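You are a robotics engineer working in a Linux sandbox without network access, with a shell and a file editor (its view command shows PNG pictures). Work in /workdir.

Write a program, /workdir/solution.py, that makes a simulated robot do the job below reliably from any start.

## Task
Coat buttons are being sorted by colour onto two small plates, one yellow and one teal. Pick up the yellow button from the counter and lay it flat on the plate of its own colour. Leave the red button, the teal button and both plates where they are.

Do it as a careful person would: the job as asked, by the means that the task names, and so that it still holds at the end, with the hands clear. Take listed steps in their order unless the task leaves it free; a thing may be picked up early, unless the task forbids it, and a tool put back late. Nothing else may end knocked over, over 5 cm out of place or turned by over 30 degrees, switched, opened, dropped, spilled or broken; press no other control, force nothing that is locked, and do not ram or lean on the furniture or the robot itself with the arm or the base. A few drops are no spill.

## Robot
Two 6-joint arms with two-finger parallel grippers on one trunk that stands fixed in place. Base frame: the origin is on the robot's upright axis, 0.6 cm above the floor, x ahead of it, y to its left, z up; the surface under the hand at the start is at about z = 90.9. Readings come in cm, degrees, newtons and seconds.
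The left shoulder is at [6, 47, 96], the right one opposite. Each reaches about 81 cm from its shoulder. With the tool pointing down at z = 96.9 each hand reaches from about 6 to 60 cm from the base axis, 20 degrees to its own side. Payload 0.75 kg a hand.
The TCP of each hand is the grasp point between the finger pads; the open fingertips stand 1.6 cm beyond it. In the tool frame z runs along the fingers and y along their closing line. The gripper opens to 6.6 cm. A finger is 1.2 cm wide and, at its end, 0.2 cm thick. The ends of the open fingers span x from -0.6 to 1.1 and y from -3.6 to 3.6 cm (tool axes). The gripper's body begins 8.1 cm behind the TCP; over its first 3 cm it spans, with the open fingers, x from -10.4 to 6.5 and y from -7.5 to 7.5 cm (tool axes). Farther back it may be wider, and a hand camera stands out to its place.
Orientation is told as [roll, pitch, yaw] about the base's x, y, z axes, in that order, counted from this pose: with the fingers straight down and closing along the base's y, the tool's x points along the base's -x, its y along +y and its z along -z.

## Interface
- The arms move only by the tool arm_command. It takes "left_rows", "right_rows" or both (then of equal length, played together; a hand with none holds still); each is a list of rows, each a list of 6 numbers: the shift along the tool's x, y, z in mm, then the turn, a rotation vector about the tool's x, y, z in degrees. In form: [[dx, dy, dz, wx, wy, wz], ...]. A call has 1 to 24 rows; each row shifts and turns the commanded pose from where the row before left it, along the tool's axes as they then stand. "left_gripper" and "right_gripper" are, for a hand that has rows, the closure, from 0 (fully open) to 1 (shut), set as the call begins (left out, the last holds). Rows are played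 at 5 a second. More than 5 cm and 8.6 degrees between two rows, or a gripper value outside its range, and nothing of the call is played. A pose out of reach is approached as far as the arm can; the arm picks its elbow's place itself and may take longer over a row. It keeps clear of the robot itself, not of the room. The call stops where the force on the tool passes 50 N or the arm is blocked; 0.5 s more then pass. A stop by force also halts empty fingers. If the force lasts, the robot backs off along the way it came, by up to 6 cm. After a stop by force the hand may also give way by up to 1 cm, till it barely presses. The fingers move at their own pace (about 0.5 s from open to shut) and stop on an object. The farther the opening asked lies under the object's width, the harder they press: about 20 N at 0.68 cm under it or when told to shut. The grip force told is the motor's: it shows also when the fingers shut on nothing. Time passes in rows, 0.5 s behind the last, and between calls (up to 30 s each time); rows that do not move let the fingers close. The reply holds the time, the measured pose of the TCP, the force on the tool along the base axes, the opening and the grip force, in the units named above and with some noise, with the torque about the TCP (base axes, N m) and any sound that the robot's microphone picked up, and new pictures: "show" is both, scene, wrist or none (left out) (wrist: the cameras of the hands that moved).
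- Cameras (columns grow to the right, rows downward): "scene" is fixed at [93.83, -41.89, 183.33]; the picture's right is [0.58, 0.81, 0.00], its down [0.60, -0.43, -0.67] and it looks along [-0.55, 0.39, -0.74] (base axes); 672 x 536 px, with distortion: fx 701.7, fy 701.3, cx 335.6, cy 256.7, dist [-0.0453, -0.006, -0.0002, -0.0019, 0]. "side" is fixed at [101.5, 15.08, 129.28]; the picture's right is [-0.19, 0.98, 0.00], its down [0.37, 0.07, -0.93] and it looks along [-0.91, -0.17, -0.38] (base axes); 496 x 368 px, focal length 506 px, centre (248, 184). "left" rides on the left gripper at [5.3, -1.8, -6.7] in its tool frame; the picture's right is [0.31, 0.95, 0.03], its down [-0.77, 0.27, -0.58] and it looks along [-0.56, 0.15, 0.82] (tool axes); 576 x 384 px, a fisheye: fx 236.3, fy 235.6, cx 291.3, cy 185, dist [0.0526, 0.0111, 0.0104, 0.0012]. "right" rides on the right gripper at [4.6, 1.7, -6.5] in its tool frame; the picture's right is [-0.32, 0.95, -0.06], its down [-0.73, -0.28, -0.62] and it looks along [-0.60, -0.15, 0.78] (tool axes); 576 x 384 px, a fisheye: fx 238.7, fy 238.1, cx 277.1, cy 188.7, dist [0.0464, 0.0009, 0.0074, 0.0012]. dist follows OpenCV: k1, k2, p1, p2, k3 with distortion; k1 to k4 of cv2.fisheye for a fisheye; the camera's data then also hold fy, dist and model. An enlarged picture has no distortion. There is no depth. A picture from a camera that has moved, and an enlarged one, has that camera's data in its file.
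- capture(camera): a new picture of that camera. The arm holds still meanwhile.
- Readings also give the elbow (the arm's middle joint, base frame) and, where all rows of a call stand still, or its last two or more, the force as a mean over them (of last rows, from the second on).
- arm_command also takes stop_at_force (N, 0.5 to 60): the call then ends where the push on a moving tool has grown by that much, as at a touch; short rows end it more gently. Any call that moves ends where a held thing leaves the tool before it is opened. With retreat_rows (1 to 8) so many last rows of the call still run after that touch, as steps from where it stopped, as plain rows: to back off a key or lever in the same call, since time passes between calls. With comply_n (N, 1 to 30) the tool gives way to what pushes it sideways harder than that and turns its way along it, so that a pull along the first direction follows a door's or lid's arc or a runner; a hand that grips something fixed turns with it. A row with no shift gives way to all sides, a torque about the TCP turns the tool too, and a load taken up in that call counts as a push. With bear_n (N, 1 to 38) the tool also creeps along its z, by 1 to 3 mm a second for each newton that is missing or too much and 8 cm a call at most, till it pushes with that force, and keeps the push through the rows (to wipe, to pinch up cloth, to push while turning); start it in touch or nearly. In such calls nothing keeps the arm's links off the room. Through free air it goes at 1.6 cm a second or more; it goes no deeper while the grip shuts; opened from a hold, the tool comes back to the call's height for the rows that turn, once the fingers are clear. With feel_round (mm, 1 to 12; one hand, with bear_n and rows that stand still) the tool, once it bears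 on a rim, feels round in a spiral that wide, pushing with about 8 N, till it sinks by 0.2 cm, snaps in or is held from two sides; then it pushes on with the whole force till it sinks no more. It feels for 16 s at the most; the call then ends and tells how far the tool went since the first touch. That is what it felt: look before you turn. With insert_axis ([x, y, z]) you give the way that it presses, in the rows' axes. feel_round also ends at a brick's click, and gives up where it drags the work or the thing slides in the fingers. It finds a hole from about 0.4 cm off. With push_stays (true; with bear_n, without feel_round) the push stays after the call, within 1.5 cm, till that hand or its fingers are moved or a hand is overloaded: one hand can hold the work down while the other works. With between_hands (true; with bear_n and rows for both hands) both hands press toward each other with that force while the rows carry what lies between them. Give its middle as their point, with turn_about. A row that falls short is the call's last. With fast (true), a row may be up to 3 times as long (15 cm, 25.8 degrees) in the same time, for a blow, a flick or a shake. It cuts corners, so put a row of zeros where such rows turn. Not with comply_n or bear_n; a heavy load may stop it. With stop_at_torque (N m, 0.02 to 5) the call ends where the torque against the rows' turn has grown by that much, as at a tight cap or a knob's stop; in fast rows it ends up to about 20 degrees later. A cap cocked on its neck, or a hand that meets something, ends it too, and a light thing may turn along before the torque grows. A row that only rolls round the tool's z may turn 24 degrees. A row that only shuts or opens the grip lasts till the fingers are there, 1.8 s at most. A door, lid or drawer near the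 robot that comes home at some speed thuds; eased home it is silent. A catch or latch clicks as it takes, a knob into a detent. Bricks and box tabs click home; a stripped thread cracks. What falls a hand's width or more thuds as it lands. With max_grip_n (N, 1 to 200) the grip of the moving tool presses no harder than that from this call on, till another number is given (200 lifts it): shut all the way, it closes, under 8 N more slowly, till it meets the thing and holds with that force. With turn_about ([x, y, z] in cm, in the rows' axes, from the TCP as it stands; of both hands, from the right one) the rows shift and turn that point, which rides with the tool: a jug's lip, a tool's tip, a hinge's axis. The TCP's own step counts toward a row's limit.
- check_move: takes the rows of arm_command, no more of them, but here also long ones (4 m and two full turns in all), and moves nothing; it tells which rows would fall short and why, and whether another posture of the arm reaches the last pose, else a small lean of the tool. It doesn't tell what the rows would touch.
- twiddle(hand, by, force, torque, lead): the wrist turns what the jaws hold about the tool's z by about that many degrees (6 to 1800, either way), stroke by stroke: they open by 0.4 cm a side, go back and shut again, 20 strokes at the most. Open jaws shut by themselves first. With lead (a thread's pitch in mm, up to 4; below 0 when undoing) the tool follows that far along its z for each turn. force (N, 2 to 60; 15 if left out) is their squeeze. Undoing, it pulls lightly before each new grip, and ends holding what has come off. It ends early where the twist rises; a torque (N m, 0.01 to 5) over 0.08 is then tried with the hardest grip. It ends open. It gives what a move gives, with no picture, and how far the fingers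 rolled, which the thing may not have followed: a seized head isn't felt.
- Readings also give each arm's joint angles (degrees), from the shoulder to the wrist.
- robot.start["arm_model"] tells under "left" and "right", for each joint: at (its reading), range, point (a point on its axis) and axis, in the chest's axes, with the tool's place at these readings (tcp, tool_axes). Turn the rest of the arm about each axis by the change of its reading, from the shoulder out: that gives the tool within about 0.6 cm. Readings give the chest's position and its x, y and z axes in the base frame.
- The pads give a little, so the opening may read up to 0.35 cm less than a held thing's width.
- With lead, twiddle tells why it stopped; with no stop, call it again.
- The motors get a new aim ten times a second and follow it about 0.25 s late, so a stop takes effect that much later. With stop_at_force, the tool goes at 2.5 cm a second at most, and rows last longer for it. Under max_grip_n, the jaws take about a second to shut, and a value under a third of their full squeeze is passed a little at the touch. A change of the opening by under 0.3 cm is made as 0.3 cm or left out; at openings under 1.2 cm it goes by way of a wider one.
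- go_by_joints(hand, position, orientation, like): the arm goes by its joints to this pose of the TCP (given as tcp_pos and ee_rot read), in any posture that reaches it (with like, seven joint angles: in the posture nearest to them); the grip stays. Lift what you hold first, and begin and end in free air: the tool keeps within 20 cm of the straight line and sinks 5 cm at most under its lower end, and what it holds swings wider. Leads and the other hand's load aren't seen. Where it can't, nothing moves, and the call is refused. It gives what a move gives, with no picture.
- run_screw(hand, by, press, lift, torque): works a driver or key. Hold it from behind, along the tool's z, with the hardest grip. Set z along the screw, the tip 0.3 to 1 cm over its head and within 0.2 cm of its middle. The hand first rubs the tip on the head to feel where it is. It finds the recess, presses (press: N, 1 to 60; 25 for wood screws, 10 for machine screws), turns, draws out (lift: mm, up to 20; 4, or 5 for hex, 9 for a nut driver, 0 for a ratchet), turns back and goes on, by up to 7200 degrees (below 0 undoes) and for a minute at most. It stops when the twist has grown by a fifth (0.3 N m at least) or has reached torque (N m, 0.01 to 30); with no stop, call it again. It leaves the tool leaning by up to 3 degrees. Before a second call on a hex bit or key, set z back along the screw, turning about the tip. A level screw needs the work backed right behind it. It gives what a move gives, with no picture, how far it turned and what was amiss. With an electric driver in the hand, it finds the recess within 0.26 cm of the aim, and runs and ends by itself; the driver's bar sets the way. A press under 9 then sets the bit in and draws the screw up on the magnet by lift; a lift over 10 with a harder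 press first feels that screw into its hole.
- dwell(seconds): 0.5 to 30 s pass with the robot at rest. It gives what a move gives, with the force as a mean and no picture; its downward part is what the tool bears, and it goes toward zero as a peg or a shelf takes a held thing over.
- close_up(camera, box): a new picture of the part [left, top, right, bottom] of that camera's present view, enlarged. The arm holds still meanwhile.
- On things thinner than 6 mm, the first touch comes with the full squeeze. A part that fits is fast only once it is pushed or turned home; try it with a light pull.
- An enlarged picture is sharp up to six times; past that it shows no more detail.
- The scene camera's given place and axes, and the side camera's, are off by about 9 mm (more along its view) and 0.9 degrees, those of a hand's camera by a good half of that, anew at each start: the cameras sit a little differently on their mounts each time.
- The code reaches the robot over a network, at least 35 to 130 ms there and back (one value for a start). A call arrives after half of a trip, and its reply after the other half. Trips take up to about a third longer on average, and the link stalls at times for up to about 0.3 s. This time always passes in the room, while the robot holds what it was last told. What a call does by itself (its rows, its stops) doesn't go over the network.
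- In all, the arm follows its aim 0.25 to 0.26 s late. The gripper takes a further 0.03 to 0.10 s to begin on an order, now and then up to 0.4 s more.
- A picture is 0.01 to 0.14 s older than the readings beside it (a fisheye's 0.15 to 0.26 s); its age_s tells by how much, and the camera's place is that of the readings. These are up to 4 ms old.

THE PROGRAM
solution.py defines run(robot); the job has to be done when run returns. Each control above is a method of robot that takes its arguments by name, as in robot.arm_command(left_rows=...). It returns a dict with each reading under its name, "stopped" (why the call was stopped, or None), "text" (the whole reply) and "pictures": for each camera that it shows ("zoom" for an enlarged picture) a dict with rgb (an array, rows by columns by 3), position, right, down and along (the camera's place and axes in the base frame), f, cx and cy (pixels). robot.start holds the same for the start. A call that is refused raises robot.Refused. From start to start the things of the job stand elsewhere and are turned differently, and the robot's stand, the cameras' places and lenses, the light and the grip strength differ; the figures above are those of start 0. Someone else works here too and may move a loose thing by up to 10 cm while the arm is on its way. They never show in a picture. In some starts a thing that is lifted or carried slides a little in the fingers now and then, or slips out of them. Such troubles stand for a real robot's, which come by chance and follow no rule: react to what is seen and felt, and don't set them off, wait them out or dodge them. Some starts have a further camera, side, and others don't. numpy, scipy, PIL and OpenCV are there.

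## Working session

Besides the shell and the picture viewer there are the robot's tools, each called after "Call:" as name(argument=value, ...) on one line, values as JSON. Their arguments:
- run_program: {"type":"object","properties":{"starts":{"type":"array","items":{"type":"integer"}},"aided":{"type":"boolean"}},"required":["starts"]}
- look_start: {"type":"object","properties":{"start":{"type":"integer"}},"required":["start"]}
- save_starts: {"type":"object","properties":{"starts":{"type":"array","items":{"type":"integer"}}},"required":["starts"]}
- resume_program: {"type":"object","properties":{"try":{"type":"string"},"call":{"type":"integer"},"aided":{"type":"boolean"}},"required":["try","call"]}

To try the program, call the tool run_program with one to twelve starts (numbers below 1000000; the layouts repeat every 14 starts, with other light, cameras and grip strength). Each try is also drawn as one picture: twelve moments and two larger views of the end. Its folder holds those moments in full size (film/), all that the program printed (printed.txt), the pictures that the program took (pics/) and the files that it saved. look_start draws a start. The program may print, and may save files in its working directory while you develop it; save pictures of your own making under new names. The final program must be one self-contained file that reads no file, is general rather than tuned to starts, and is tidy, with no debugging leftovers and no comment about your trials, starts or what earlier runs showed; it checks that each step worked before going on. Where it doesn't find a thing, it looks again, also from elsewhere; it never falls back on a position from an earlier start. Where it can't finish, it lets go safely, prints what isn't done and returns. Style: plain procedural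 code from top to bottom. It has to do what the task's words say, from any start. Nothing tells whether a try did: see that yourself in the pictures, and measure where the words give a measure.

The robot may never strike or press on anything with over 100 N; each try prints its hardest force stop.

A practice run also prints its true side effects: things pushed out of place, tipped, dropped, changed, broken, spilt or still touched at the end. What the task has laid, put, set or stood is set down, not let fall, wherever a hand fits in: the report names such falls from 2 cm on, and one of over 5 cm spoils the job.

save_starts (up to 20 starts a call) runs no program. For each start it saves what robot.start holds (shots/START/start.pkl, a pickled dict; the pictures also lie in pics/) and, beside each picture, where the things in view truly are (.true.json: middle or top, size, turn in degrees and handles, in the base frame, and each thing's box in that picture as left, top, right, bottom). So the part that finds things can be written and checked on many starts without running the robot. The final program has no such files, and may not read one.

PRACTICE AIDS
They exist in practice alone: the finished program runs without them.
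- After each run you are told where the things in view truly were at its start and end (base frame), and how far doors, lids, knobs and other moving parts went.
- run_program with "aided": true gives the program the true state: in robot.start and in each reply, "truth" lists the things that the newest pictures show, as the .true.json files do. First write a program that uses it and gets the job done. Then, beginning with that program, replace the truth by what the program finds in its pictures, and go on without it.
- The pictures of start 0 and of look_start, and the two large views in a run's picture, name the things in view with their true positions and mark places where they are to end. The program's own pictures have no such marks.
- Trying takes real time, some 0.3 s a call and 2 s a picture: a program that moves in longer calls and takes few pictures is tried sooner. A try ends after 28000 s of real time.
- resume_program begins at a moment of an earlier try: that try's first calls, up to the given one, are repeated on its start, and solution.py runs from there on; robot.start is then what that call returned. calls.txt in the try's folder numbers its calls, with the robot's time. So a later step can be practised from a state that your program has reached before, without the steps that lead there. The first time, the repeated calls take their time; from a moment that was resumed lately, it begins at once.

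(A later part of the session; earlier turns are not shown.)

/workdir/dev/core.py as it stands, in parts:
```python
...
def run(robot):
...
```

View /tmp/m.png

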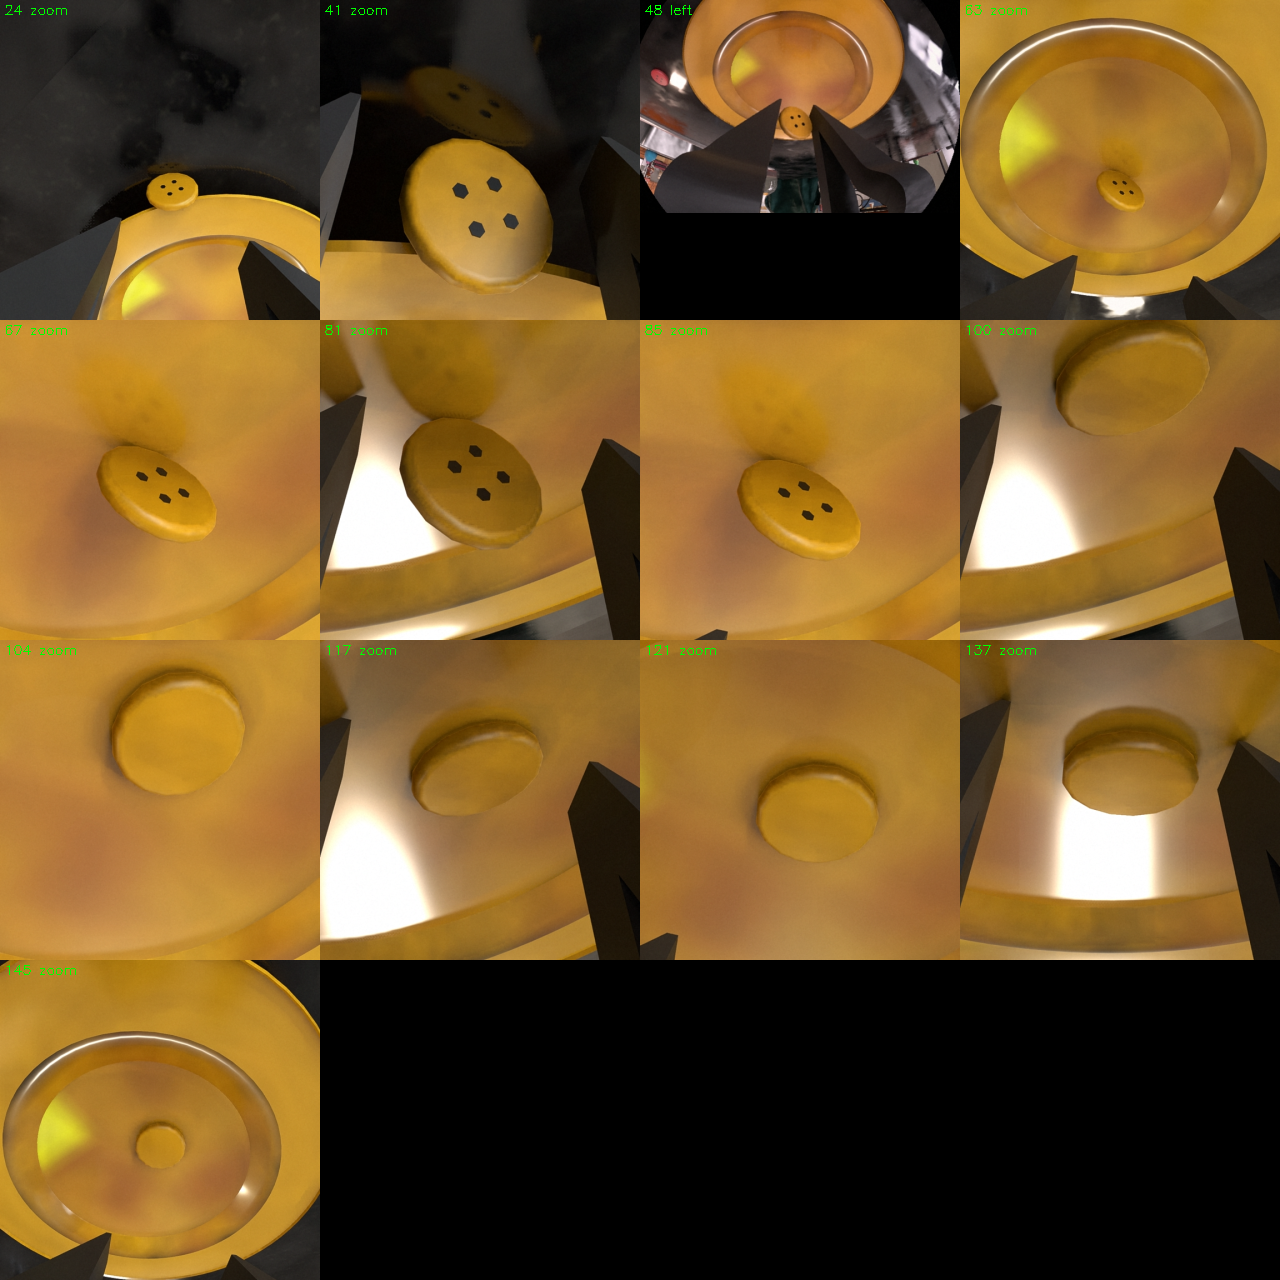

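```bash
cd /workdir && cp dev/core.py dev/core_v7.py && cp dev/core.py solution.py && python3 dev/lint.py solution.py; wc -l solution.py; grep -n -i -E "open\(|pickle|truth|imwrite|debug|print\(" solution.py
```

```text
dups []
unused ['run']
undefined give_up reason
undefined run reason
long [] 854
853 solution.py
839:        print(f"Not done: the {hand} hand is not clear ({reason}).")
849:        print("The yellow button lies flat on the yellow plate.")
851:        print(f"Not done: the yellow button is not laid on the yellow plate ({reason}).")
```

Call:
run_program(starts=[110,111,112,113,114,115,116,117,118,119,120,121])

```text
start 110: the program ran to its end; ended at 65 s after 66 calls; force stops 0; side effects: none; picture: runs/021_start110/film.png
truly, at the start (base frame, cm): coat button middle [38.1, 1.6, 91.1], turned -37.0 degrees; used plate middle [54.0, 6.7, 91.9], turned -82.0 degrees; coat button middle [43.0, -6.2, 91.1], turned 87.0 degrees; dishwasher program dial middle [32.8, 16.5, 79.7], turned to 0.0 degrees (shut 0.0, open 240.0); dishwasher start button middle [32.4, -11.5, 79.1], slid to -0.0 (shut 0.0, open 0.2); small plate middle [58.6, 28.1, 91.9], turned 87.0 degrees; coat button middle [58.6, 28.1, 91.6], turned 87.0 degrees; slow cooker dial middle [40.0, 48.9, 96.9], turned to 0.0 degrees (shut 0.0, open 150.0)
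truly, at the end (base frame, cm): coat button middle [54.0, 7.1, 91.6], turned -31.0 degrees; used plate middle [54.2, 6.8, 91.9], turned -83.0 degrees; small plate middle [58.6, 28.1, 91.9], turned 87.0 degrees; coat button middle [58.6, 28.1, 91.6], turned 87.0 degrees; coat button middle [43.0, -6.2, 91.1], turned 87.0 degrees; dishwasher program dial middle [32.8, 16.5, 79.7], turned to 0.0 degrees (shut 0.0, open 240.0); slow cooker dial middle [40.0, 48.9, 96.9], turned to 0.0 degrees (shut 0.0, open 150.0); slow cooker lid middle [54.3, 53.3, 111.5], turned -73.0 degrees; slow cooker middle [54.2, 53.3, 100.2], turned -73.0 degrees
truly, parts that move: dishwasher program dial turns from 0 (shut) to 240 (open) degrees: 0 at the start, 0 to 0 on the way, 0 at the end; dishwasher start button slides from 0 (shut) to 2 (open) mm: -0 at the start, -0 to -0 on the way, -0 at the end; slow cooker dial turns from 0 (shut) to 150 (open) degrees: 0 at the start, 0 to 0 on the way, 0 at the end
The yellow button lies flat on the yellow plate.

start 111: the program ran to its end; ended at 145 s after 139 calls; force stops 0; side effects: none; picture: runs/021_start111/film.png
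truly, at the start (base frame, cm): coat button middle [32.5, 24.1, 92.0], turned 36.0 degrees; used plate middle [48.3, 10.5, 92.8], turned 84.0 degrees; slow cooker dial middle [35.0, 52.7, 97.8], turned to 0.0 degrees (shut 0.0, open 150.0); slow cooker lid middle [49.1, 57.8, 112.4], turned -70.0 degrees; small plate middle [54.5, 32.8, 92.8], turned 90.0 degrees; coat button middle [54.5, 32.8, 92.5], turned 90.0 degrees; slow cooker middle [49.0, 57.8, 101.1], turned -70.0 degrees; faucet spout middle [70.4, -46.1, 112.4], turned to 0.0 degrees (shut -20.0, open 95.0); dishwasher program dial middle [29.2, 20.1, 80.5], turned to 0.0 degrees (shut 0.0, open 240.0); dishcloth middle [71.0, -40.1, 100.8], its own corners [[71.6, -45.9, 95.4], [71.4, -35.1, 95.7], [70.8, -34.9, 95.9], [71.5, -45.4, 96.1]], 15% lying open
truly, at the end (base frame, cm): coat button middle [48.3, 10.5, 92.5], turned -145.0 degrees; used plate middle [48.3, 10.5, 92.8], turned 84.0 degrees; coat button middle [40.4, -2.1, 92.0], turned 90.0 degrees; small plate middle [54.5, 32.8, 92.8], turned 90.0 degrees; coat button middle [54.5, 32.8, 92.5], turned 90.0 degrees; faucet spout middle [70.4, -46.1, 112.4], turned to 0.0 degrees (shut -20.0, open 95.0); slow cooker lid middle [49.1, 57.8, 112.4], turned -70.0 degrees; slow cooker middle [49.0, 57.8, 101.1], turned -70.0 degrees; dishcloth middle [71.0, -40.1, 100.8], its own corners [[71.6, -45.9, 95.4], [71.4, -35.1, 95.7], [70.8, -34.9, 95.9], [71.5, -45.4, 96.1]], 15% lying open
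truly, parts that move: slow cooker dial turns from 0 (shut) to 150 (open) degrees: 0 at the start, 0 to 0 on the way, 0 at the end; faucet spout turns from -20 (shut) to 95 (open) degrees: 0 at the start, 0 to 0 on the way, 0 at the end; dishwasher program dial turns from 0 (shut) to 240 (open) degrees: 0 at the start, 0 to 0 on the way, 0 at the end
The yellow button lies flat on the yellow plate.

start 112: the program ran to its end; ended at 70 s after 61 calls; force stops 0; side effects: none; picture: runs/021_start112/film.png
truly, at the start (base frame, cm): coat button middle [33.2, 7.6, 91.1], turned 29.0 degrees; used plate middle [47.1, 3.0, 91.9], turned 3.0 degrees; coat button middle [40.5, -9.0, 91.1], turned 95.0 degrees; slow cooker dial middle [30.1, 45.2, 96.9], turned to 0.0 degrees (shut 0.0, open 150.0); small plate middle [51.4, 27.1, 91.9], turned 95.0 degrees; coat button middle [51.4, 27.1, 91.6], turned 95.0 degrees; dishwasher program dial middle [27.4, 12.1, 79.6], turned to 0.0 degrees (shut 0.0, open 240.0); slow cooker lid middle [43.7, 51.5, 111.5], turned -65.0 degrees; slow cooker middle [43.6, 51.5, 100.2], turned -65.0 degrees
truly, at the end (base frame, cm): coat button middle [47.2, 2.9, 91.6], turned 39.0 degrees; used plate middle [47.0, 3.1, 91.9], turned 3.0 degrees; coat button middle [40.5, -9.0, 91.1], turned 95.0 degrees; small plate middle [51.4, 27.1, 91.9], turned 95.0 degrees; coat button middle [51.4, 27.1, 91.6], turned 95.0 degrees; dishwasher program dial middle [27.4, 12.1, 79.6], turned to 0.0 degrees (shut 0.0, open 240.0); slow cooker dial middle [30.1, 45.2, 96.9], turned to 0.0 degrees (shut 0.0, open 150.0); slow cooker lid middle [43.7, 51.5, 111.5], turned -65.0 degrees; slow cooker middle [43.6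, 51.5, 100.2], turned -65.0 degrees
truly, parts that move: slow cooker dial turns from 0 (shut) to 150 (open) degrees: 0 at the start, 0 to 0 on the way, 0 at the end; dishwasher program dial turns from 0 (shut) to 240 (open) degrees: 0 at the start, 0 to 0 on the way, 0 at the end
The yellow button lies flat on the yellow plate.

start 113: the program ran to its end; ended at 70 s after 70 calls; force stops 0; side effects: none; picture: runs/021_start113/film.png
truly, at the start (base frame, cm): coat button middle [32.7, 14.3, 92.6], turned 50.0 degrees; used plate middle [50.5, 7.4, 93.4], turned -87.0 degrees; slow cooker dial middle [36.9, 48.7, 98.4], turned to 0.0 degrees (shut 0.0, open 150.0); slow cooker lid middle [51.2, 53.4, 113.0], turned -72.0 degrees; small plate middle [55.8, 28.2, 93.4], turned 88.0 degrees; coat button middle [55.8, 28.2, 93.1], turned 88.0 degrees; dishwasher power button middle [31.3, 22.3, 80.5], slid to -0.0 (shut 0.0, open 0.2); slow cooker middle [51.1, 53.4, 101.7], turned -72.0 degrees; dishwasher program dial middle [30.1, 16.3, 81.1], turned to 0.0 degrees (shut 0.0, open 240.0); faucet spout middle [69.3, -51.2, 113.0], turned to 0.0 degrees (shut -20.0, open 95.0); dishcloth middle [70.1, -45.1, 101.5], its own corners [[70.4, -50.9, 96.0], [70.6, -40.2, 96.4], [69.9, -39.9, 96.6], [70.3, -50.4, 96.7]], 15% lying open; coat button middle [40.6, -6.3, 92.6], turned 88.0 degrees
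truly, at the end (base frame, cm): coat button middle [50.6, 7.2, 93.1], turned 57.0 degrees; used plate middle [50.5, 7.3, 93.4], turned -87.0 degrees; small plate middle [55.8, 28.2, 93.4], turned 88.0 degrees; coat button middle [55.8, 28.2, 93.1], turned 88.0 degrees; coat button middle [40.6, -6.3, 92.6], turned 88.0 degrees; dishwasher program dial middle [30.1, 16.3, 81.1], turned to 0.0 degrees (shut 0.0, open 240.0); dishwasher power button middle [31.3, 22.3, 80.5], slid to -0.0 (shut 0.0, open 0.2); faucet spout middle [69.3, -51.2, 113.0], turned to 0.0 degrees (shut -20.0, open 95.0); dishwasher start button middle [30.1, -11.7, 80.5], slid to -0.0 (shut 0.0, open 0.2); slow cooker lid middle [51.2, 53.4, 113.0], turned -72.0 degrees; slow cooker middle [51.1, 53.4, 101.7], turned -72.0 degrees; dishcloth middle [70.1, -45.1, 101.5], its own corners [[70.4, -50.9, 96.0], [70.6, -40.2, 96.4], [69.9, -39.9, 96.6], [70.3, -50.4, 96.7]], 15% lying open
truly, parts that move: slow cooker dial turns from 0 (shut) to 150 (open) degrees: 0 at the start, 0 to 0 on the way, 0 at the end; dishwasher power button slides from 0 (shut) to 2 (open) mm: -0 at the start, -0 to -0 on the way, -0 at the end; dishwasher program dial turns from 0 (shut) to 240 (open) degrees: 0 at the start, 0 to 0 on the way, 0 at the end; faucet spout turns from -20 (shut) to 95 (open) degrees: 0 at the start, 0 to 0 on the way, 0 at the end; dishwasher start button slides from 0 (shut) to 2 (open) mm: -0 at the start, -0 to -0 on the way, -0 at the end
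The yellow button lies flat on the yellow plate.

start 114: the program ran to its end; ended at 87 s after 79 calls; force stops 0; side effects: none; picture: runs/021_start114/film.png
truly, at the start (base frame, cm): coat button middle [38.8, 0.9, 91.1], turned -142.0 degrees; used plate middle [52.4, 11.3, 91.9], turned 116.0 degrees; coat button middle [42.7, -3.3, 91.1], turned 95.0 degrees; dishwasher program dial middle [29.5, 17.8, 79.7], turned to 0.0 degrees (shut 0.0, open 240.0); small plate middle [53.4, 32.9, 91.9], turned 95.0 degrees; slow cooker dial middle [32.0, 50.8, 96.9], turned to 0.0 degrees (shut 0.0, open 150.0); coat button middle [53.4, 32.9, 91.6], turned 95.0 degrees; slow cooker lid middle [45.5, 57.3, 111.5], turned -65.0 degrees; slow cooker middle [45.5, 57.2, 100.2], turned -65.0 degrees
truly, at the end (base frame, cm): coat button middle [52.7, 11.5, 91.6], turned -125.0 degrees; used plate middle [52.7, 11.6, 91.9], turned 116.0 degrees; small plate middle [53.4, 32.9, 91.9], turned 95.0 degrees; coat button middle [53.4, 32.9, 91.6], turned 95.0 degrees; coat button middle [42.7, -3.3, 91.1], turned 95.0 degrees; dishwasher program dial middle [29.5, 17.8, 79.7], turned to 0.0 degrees (shut 0.0, open 240.0); slow cooker lid middle [45.5, 57.3, 111.5], turned -65.0 degrees; slow cooker middle [45.5, 57.2, 100.2], turned -65.0 degrees
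truly, parts that move: dishwasher program dial turns from 0 (shut) to 240 (open) degrees: 0 at the start, 0 to 0 on the way, 0 at the end; slow cooker dial turns from 0 (shut) to 150 (open) degrees: 0 at the start, 0 to 0 on the way, 0 at the end
The yellow button lies flat on the yellow plate.

start 115: the program ran to its end; ended at 100 s after 101 calls; force stops 0; side effects: none; picture: runs/021_start115/film.png
truly, at the start (base frame, cm): coat button middle [34.0, 19.8, 91.3], turned -165.0 degrees; used plate middle [50.4, 5.1, 92.1], turned 87.0 degrees; coat button middle [39.6, -5.8, 91.3], turned 87.0 degrees; slow cooker dial middle [36.7, 49.3, 97.0], turned to 0.0 degrees (shut 0.0, open 150.0); small plate middle [55.3, 28.5, 92.1], turned 87.0 degrees; coat button middle [55.3, 28.5, 91.8], turned 87.0 degrees; slow cooker lid middle [51.1, 53.7, 111.7], turned -73.0 degrees; slow cooker middle [51.0, 53.7, 100.4], turned -73.0 degrees
truly, at the end (base frame, cm): coat button middle [50.7, 4.8, 91.8], turned -169.0 degrees; used plate middle [50.4, 5.1, 92.1], turned 87.0 degrees; coat button middle [39.6, -5.8, 91.3], turned 87.0 degrees; small plate middle [55.3, 28.5, 92.1], turned 87.0 degrees; coat button middle [55.3, 28.5, 91.8], turned 87.0 degrees; slow cooker middle [51.0, 53.7, 100.4], turned -73.0 degrees
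truly, parts that move: slow cooker dial turns from 0 (shut) to 150 (open) degrees: 0 at the start, 0 to 0 on the way, 0 at the end
The yellow button lies flat on the yellow plate.

start 116: the program ran to its end; ended at 59 s after 57 calls; force stops 0; side effects: none; picture: runs/021_start116/film.png
truly, at the start (base frame, cm): coat button middle [33.3, 9.4, 91.2], turned 31.0 degrees; used plate middle [48.1, 8.6, 92.0], turned -98.0 degrees; coat button middle [42.3, -4.9, 91.2], turned 91.0 degrees; small plate middle [55.6, 30.4, 92.0], turned 91.0 degrees; coat button middle [55.6, 30.4, 91.7], turned 91.0 degrees; slow cooker dial middle [35.5, 49.8, 97.0], turned to 0.0 degrees (shut 0.0, open 150.0); dishwasher program dial middle [30.6, 17.0, 79.7], turned to 0.0 degrees (shut 0.0, open 240.0); slow cooker lid middle [49.5, 55.2, 111.6], turned -69.0 degrees; slow cooker middle [49.5, 55.2, 100.3], turned -69.0 degrees
truly, at the end (base frame, cm): coat button middle [48.4, 8.5, 91.7], turned 42.0 degrees; used plate middle [48.1, 8.6, 92.0], turned -98.0 degrees; coat button middle [42.3, -4.9, 91.2], turned 91.0 degrees; small plate middle [55.6, 30.4, 92.0], turned 91.0 degrees; coat button middle [55.6, 30.4, 91.7], turned 91.0 degrees; slow cooker dial middle [35.5, 49.8, 97.0], turned to 0.0 degrees (shut 0.0, open 150.0); slow cooker lid middle [49.5, 55.2, 111.6], turned -69.0 degrees; slow cooker middle [49.5, 55.2, 100.3], turned -69.0 degrees
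truly, parts that move: slow cooker dial turns from 0 (shut) to 150 (open) degrees: 0 at the start, 0 to 0 on the way, 0 at the end; dishwasher program dial turns from 0 (shut) to 240 (open) degrees: 0 at the start, 0 to 0 on the way, 0 at the end
The yellow button lies flat on the yellow plate.

start 117: the program ran to its end; ended at 98 s after 89 calls; force stops 0; side effects: none; picture: runs/021_start117/film.png
truly, at the start (base frame, cm): coat button middle [33.4, -1.0, 90.8], turned -104.0 degrees; used plate middle [45.0, 11.4, 91.6], turned -94.0 degrees; coat button middle [38.4, -3.9, 90.8], turned 87.0 degrees; small plate middle [54.1, 30.3, 91.6], turned 87.0 degrees; coat button middle [54.1, 30.3, 91.3], turned 87.0 degrees; slow cooker dial middle [35.5, 51.1, 96.6], turned to 0.0 degrees (shut 0.0, open 150.0); slow cooker lid middle [49.8, 55.6, 111.2], turned -73.0 degrees
truly, at the end (base frame, cm): coat button middle [44.9, 11.3, 91.3], turned -76.0 degrees; used plate middle [45.0, 11.4, 91.6], turned -94.0 degrees; small plate middle [54.1, 30.3, 91.6], turned 87.0 degrees; coat button middle [54.1, 30.3, 91.3], turned 87.0 degrees; coat button middle [38.4, -3.9, 90.8], turned 87.0 degrees; slow cooker dial middle [35.5, 51.1, 96.6], turned to 0.0 degrees (shut 0.0, open 150.0); slow cooker lid middle [49.8, 55.6, 111.2], turned -73.0 degrees; slow cooker middle [49.7, 55.6, 99.9], turned -73.0 degrees; faucet spout middle [66.5, -49.2, 111.2], turned to 0.0 degrees (shut -20.0, open 95.0); dishcloth middle [67.4, -43.2, 99.7], its own corners [[67.6, -49.0, 94.2], [67.9, -38.3, 94.6], [67.3, -38.0, 94.8], [67.5, -48.5, 94.9]], 15% lying open
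truly, parts that move: slow cooker dial turns from 0 (shut) to 150 (open) degrees: 0 at the start, 0 to 0 on the way, 0 at the end; faucet spout turns from -20 (shut) to 95 (open) degrees: 0 at the start, 0 to 0 on the way, 0 at the end
The yellow button lies flat on the yellow plate.

start 118: the program ran to its end; ended at 96 s after 93 calls; force stops 0; side effects: none; picture: runs/021_start118/film.png
truly, at the start (base frame, cm): coat button middle [38.7, -2.7, 92.4], turned 149.0 degrees; used plate middle [50.4, 1.8, 93.2], turned -86.0 degrees; coat button middle [41.7, -9.2, 92.4], turned 91.0 degrees; dishwasher program dial middle [30.1, 12.8, 80.9], turned to 0.0 degrees (shut 0.0, open 240.0); small plate middle [55.1, 26.0, 93.2], turned 91.0 degrees; coat button middle [55.1, 26.0, 92.9], turned 91.0 degrees; slow cooker dial middle [35.2, 45.6, 98.2], turned to 0.0 degrees (shut 0.0, open 150.0)
truly, at the end (base frame, cm): coat button middle [49.6, 2.2, 92.9], turned 150.0 degrees; used plate middle [50.1, 1.8, 93.2], turned -86.0 degrees; coat button middle [41.7, -9.2, 92.4], turned 91.0 degrees; small plate middle [55.1, 26.0, 93.2], turned 91.0 degrees; coat button middle [55.1, 26.0, 92.9], turned 91.0 degrees; dishwasher program dial middle [30.1, 12.8, 80.9], turned to 0.0 degrees (shut 0.0, open 240.0); slow cooker dial middle [35.2, 45.6, 98.2], turned to 0.0 degrees (shut 0.0, open 150.0); slow cooker lid middle [49.2, 50.9, 112.8], turned -69.0 degrees; slow cooker middle [49.1, 50.9, 101.5], turned -69.0 degrees
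truly, parts that move: dishwasher program dial turns from 0 (shut) to 240 (open) degrees: 0 at the start, 0 to 0 on the way, 0 at the end; slow cooker dial turns from 0 (shut) to 150 (open) degrees: 0 at the start, 0 to 0 on the way, 0 at the end
The yellow button lies flat on the yellow plate.

start 119: the program ran to its end; ended at 77 s after 72 calls; force stops 0; side effects: none; picture: runs/021_start119/film.png
truly, at the start (base frame, cm): coat button middle [34.5, 12.6, 92.7], turned 38.0 degrees; used plate middle [50.2, 12.4, 93.5], turned 5.0 degrees; coat button middle [40.3, 3.2, 92.7], turned 96.0 degrees; small plate middle [50.4, 39.5, 93.5], turned 96.0 degrees; coat button middle [50.4, 39.5, 93.2], turned 96.0 degrees; slow cooker dial middle [28.7, 57.1, 98.4], turned to 0.0 degrees (shut 0.0, open 150.0); slow cooker lid middle [42.2, 63.7, 113.1], turned -64.0 degrees
truly, at the end (base frame, cm): coat button middle [50.1, 12.0, 93.2], turned 53.0 degrees; used plate middle [50.0, 12.3, 93.5], turned 5.0 degrees; coat button middle [40.3, 3.2, 92.7], turned 96.0 degrees; small plate middle [50.4, 39.5, 93.5], turned 96.0 degrees; coat button middle [50.4, 39.5, 93.2], turned 96.0 degrees; dishwasher program dial middle [26.7, 24.0, 81.2], turned to 0.0 degrees (shut 0.0, open 240.0); slow cooker dial middle [28.7, 57.1, 98.4], turned to 0.0 degrees (shut 0.0, open 150.0)
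truly, parts that move: slow cooker dial turns from 0 (shut) to 150 (open) degrees: 0 at the start, 0 to 0 on the way, 0 at the end; dishwasher program dial turns from 0 (shut) to 240 (open) degrees: 0 at the start, 0 to 0 on the way, 0 at the end
The yellow button lies flat on the yellow plate.

start 120: the program ran to its end; ended at 82 s after 85 calls; force stops 0; side effects: none; picture: runs/021_start120/film.png
truly, at the start (base frame, cm): coat button middle [35.4, 16.1, 91.5], turned 9.0 degrees; used plate middle [48.9, 10.1, 92.3], turned 93.0 degrees; slow cooker dial middle [30.9, 48.9, 97.3], turned to 0.0 degrees (shut 0.0, open 150.0); small plate middle [51.7, 30.3, 92.3], turned 93.0 degrees; coat button middle [51.7, 30.3, 92.0], turned 93.0 degrees; slow cooker lid middle [44.7, 54.9, 111.9], turned -67.0 degrees; dishwasher power button middle [27.8, 22.0, 79.5], slid to -0.0 (shut 0.0, open 0.2); slow cooker middle [44.6, 54.9, 100.6], turned -67.0 degrees; dishwasher program dial middle [27.2, 16.0, 80.1], turned to 0.0 degrees (shut 0.0, open 240.0); coat button middle [39.8, -5.5, 91.5], turned 93.0 degrees; faucet spout middle [72.6, -47.5, 111.9], turned to 0.0 degrees (shut -20.0, open 95.0)
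truly, at the end (base frame, cm): coat button middle [49.0, 10.0, 92.0], turned 14.0 degrees; used plate middle [49.2, 10.3, 92.3], turned 93.0 degrees; small plate middle [51.7, 30.3, 92.3], turned 93.0 degrees; coat button middle [51.7, 30.3, 92.0], turned 93.0 degrees; coat button middle [39.8, -5.5, 91.5], turned 93.0 degrees; dishwasher program dial middle [27.2, 16.0, 80.1], turned to 0.0 degrees (shut 0.0, open 240.0); dishwasher power button middle [27.8, 22.0, 79.5], slid to -0.0 (shut 0.0, open 0.2); slow cooker dial middle [30.9, 48.9, 97.3], turned to 0.0 degrees (shut 0.0, open 150.0); slow cooker lid middle [44.7, 54.9, 111.9], turned -67.0 degrees; slow cooker middle [44.6, 54.9, 100.6], turned -67.0 degrees; dishwasher start button middle [29.8, -11.9, 79.5], slid to -0.0 (shut 0.0, open 0.2); faucet spout middle [72.6, -47.5, 111.9], turned to 0.0 degrees (shut -20.0, open 95.0)
truly, parts that move: slow cooker dial turns from 0 (shut) to 150 (open) degrees: 0 at the start, 0 to 0 on the way, 0 at the end; dishwasher power button slides from 0 (shut) to 2 (open) mm: -0 at the start, -0 to -0 on the way, -0 at the end; dishwasher program dial turns from 0 (shut) to 240 (open) degrees: 0 at the start, 0 to 0 on the way, 0 at the end; faucet spout turns from -20 (shut) to 95 (open) degrees: 0 at the start, 0 to 0 on the way, 0 at the end; dishwasher start button slides from 0 (shut) to 2 (open) mm: -0 at the start, -0 to -0 on the way, -0 at the end
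The yellow button lies flat on the yellow plate.

start 121: the program ran to its end; ended at 77 s after 74 calls; force stops 0; side effects: none; picture: runs/021_start121/film.png
truly, at the start (base frame, cm): coat button middle [36.0, 10.1, 92.6], turned -38.0 degrees; used plate middle [49.3, -5.5, 93.4], turned -1.0 degrees; coat button middle [37.9, -13.3, 92.6], turned 87.0 degrees; small plate middle [53.5, 21.0, 93.4], turned 87.0 degrees; coat button middle [53.5, 21.0, 93.1], turned 87.0 degrees; slow cooker dial middle [34.8, 41.7, 98.4], turned to 0.0 degrees (shut 0.0, open 150.0); slow cooker lid middle [49.1, 46.2, 113.0], turned -73.0 degrees; slow cooker middle [49.1, 46.2, 101.7], turned -73.0 degrees
truly, at the end (base frame, cm): coat button middle [49.4, -5.4, 93.1], turned -52.0 degrees; used plate middle [49.3, -5.5, 93.4], turned -1.0 degrees; coat button middle [37.9, -13.3, 92.6], turned 87.0 degrees; slow cooker dial middle [34.8, 41.7, 98.4], turned to 0.0 degrees (shut 0.0, open 150.0); slow cooker lid middle [49.1, 46.2, 113.0], turned -73.0 degrees; slow cooker middle [49.1, 46.2, 101.7], turned -73.0 degrees; small plate middle [53.5, 21.0, 93.4], turned 87.0 degrees; coat button middle [53.5, 21.0, 93.1], turned 87.0 degrees; dish soap bottle middle [72.4, -40.2, 107.0], turned -69.0 degrees
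truly, parts that move: slow cooker dial turns from 0 (shut) to 150 (open) degrees: 0 at the start, 0 to 0 on the way, 0 at the end
The yellow button lies flat on the yellow plate.
```

```bash
cd /workdir && head -c 1500 runs/021_start111/calls.txt; echo; for s in 110 111 112 113 114 115 116 117 118 119 120 121; do echo -n "$s: "; grep -o -E "gripper[\"': =]+[0-9.]+" runs/021_start$s/calls.txt | grep -o -E "[0-9.]+$" | cut -c1-4 | tr '\n' ' '; echo; done; ls runs/021_start111/pics | grep png | tr '\n' ' '
```

```text
1 0.1 s capture
2 0.3 s capture
3 0.5 s capture
4 0.6 s capture
5 0.8 s capture
6 1.2 s close_up
7 2.8 s arm_command
8 4.7 s arm_command
9 6.7 s arm_command
10 8.8 s arm_command
11 8.9 s capture
12 9.0 s close_up
13 9.0 s capture
14 12.1 s arm_command
15 14.4 s arm_command
16 16.0 s arm_command
17 16.0 s capture
18 16.1 s close_up
19 16.2 s capture
20 18.0 s arm_command
21 18.1 s capture
22 18.1 s close_up
23 19.7 s arm_command
24 21.0 s arm_command
25 22.4 s arm_command
26 23.8 s arm_command
27 25.2 s arm_command
28 26.5 s arm_command
29 27.9 s arm_command
30 29.2 s arm_command
31 30.6 s arm_command
32 30.6 s capture
33 30.7 s close_up
34 32.3 s arm_command
35 34.3 s arm_command
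36 35.9 s arm_command
37 37.2 s arm_command
38 37.3 s capture
39 37.4 s close_up
40 39.2 s arm_command
41 40.7 s arm_command
42 40.8 s capture
43 40.8 s close_up
44 40.9 s capture
45 42.7 s arm_command
46 42.8 s capture
47 42.9 s close_up
48 44.4 s arm_command
49 45.8 s arm_command
50 47.1 s arm_command
51 48.5 s arm_command
52 49.8 s arm_command
53 51.2 s arm_command
54 52.5 s arm_command
55 52.6 s capture
56 52.6 s close_up
57 54.2 s arm_command
58 55.8 s arm_command
59 55.8 s capture
60 55.9 s capture
61 58.0 s arm_command
62 60.0 s arm_command
63 62.1 s arm_command
64 64.6 s arm_command
65 66.2 s arm_command
66 67.5 s arm_command
67 67.6 s capture
68 67.7 s close_up
69 69.3 s arm_command
70 70.7 s arm_command
71 70.7 s capture
72 70.8 s close_up
73 70.9 s capture
74 73.8 s arm_command
75 73.8 s c
110: 
111: 
112: 
113: 
114: 
115: 
116: 
117: 
118: 
119: 
120: 
121: 
000_left.png 000_right.png 000_scene.png 000_side.png 001_scene.png 002_side.png 003_left.png 004_right.png 005_scene.png 006_zoom.png 012_left.png 013_zoom.png 014_left.png 019_left.png 020_zoom.png 021_left.png 024_left.png 025_zoom.png 037_left.png 038_zoom.png 044_left.png 045_zoom.png 049_left.png 050_zoom.png 051_left.png 053_left.png 054_zoom.png 064_left.png 065_zoom.png 068_left.png 069_scene.png 078_left.png 079_zoom.png 082_left.png 083_zoom.png 084_left.png 087_left.png 088_zoom.png 101_left.png 102_zoom.png 106_left.png 107_zoom.png 119_left.png 120_zoom.png 123_left.png 124_zoom.png 136_left.png 137_zoom.png 142_left.png 154_left.png 155_zoom.png 158_left.png 159_zoom.png 160_left.png 
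```

View /workdir/runs/021_start111/film.png

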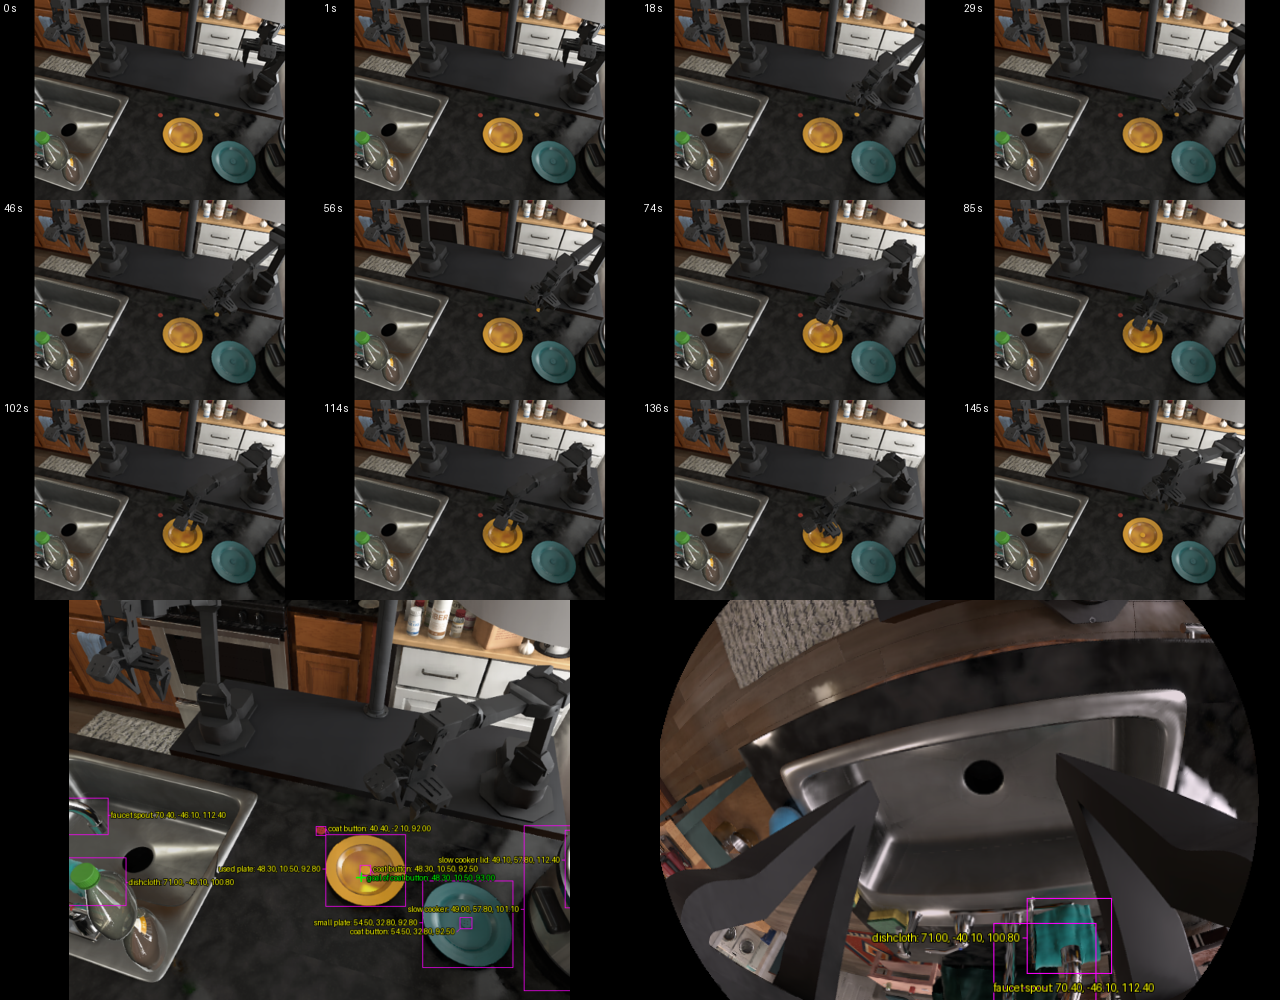

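```bash
cd /workdir && cat > dev/zm.py <<'E'
import cv2,glob,sys,numpy as np,os
# zm.py size run...  : montage of all zoom pictures, a row block per run
S=int(sys.argv[1]); c=1600//S; rows=[]
for r in sys.argv[2:]:
    t=[]
    for f in sorted(glob.glob(r+'/pics/*zoom.png')):
        im=cv2.imread(f); k=S/max(im.shape[:2]); im=cv2.resize(im,None,fx=k,fy=k,interpolation=cv2.INTER_AREA)
        T=np.zeros((S,S,3),np.uint8); T[:im.shape[0],:im.shape[1]]=im[:S,:S]
        t.append(cv2.putText(T,r.split('start')[-1]+':'+os.path.basename(f)[:3],(4,14),0,0.45,(0,255,0)))
    t+=[t[0]*0]*(-len(t)%c)
    rows+=[np.hstack(t[i:i+c]) for i in range(0,len(t),c)]
cv2.imwrite('/tmp/m.png',np.vstack(rows))
E
python3 dev/zm.py 200 runs/021_start111 runs/021_start115 runs/021_start118
```

```text
(no output)
```

View /tmp/m.png

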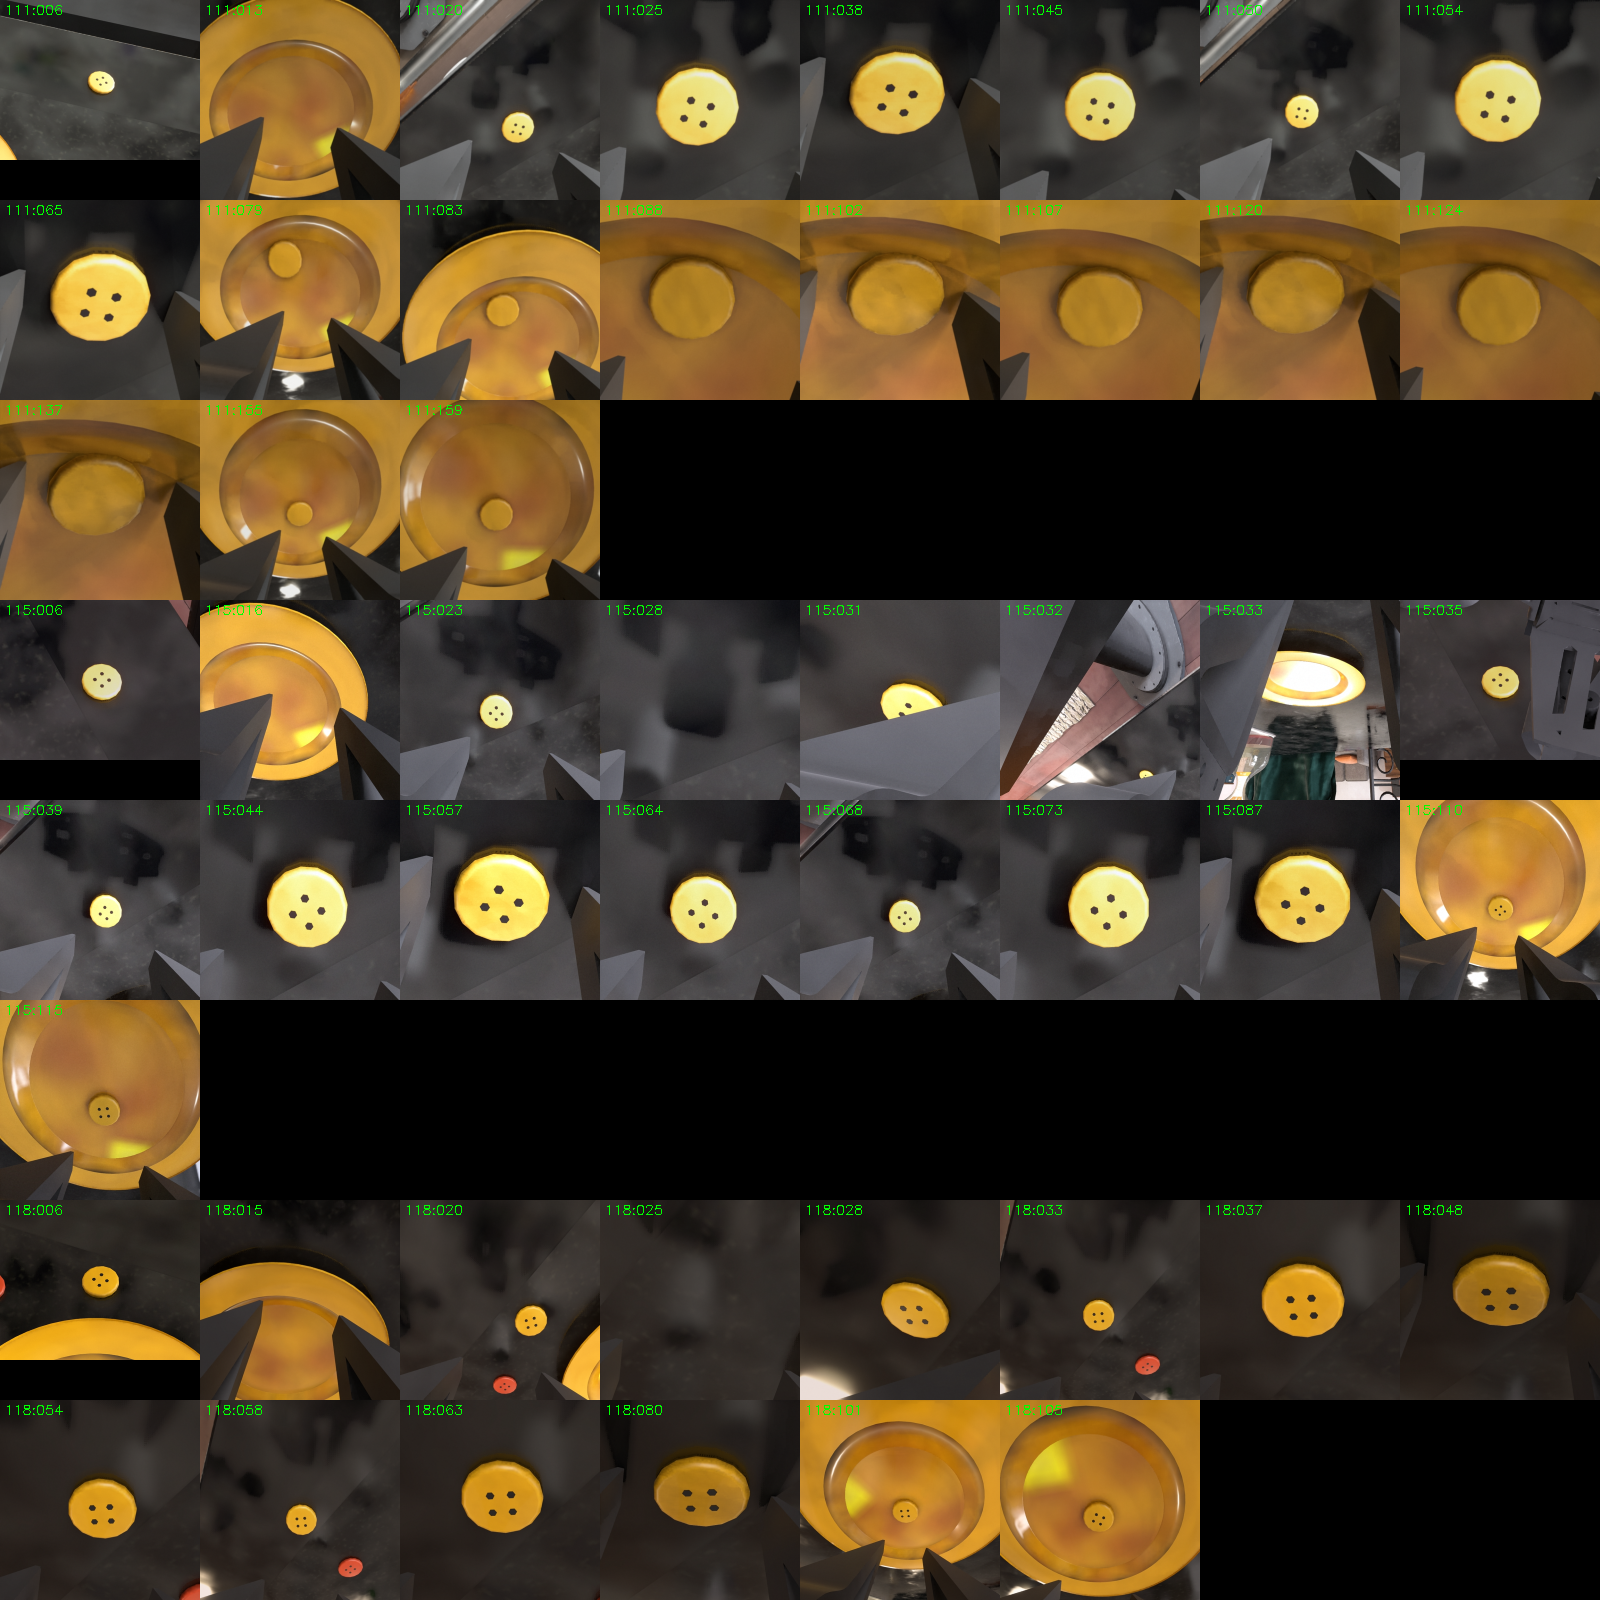

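```bash
cd /workdir && python3 dev/zm.py 123 runs/021_start{110,112,113,114,116,117,119,120,121}
```

```text
(no output)
```

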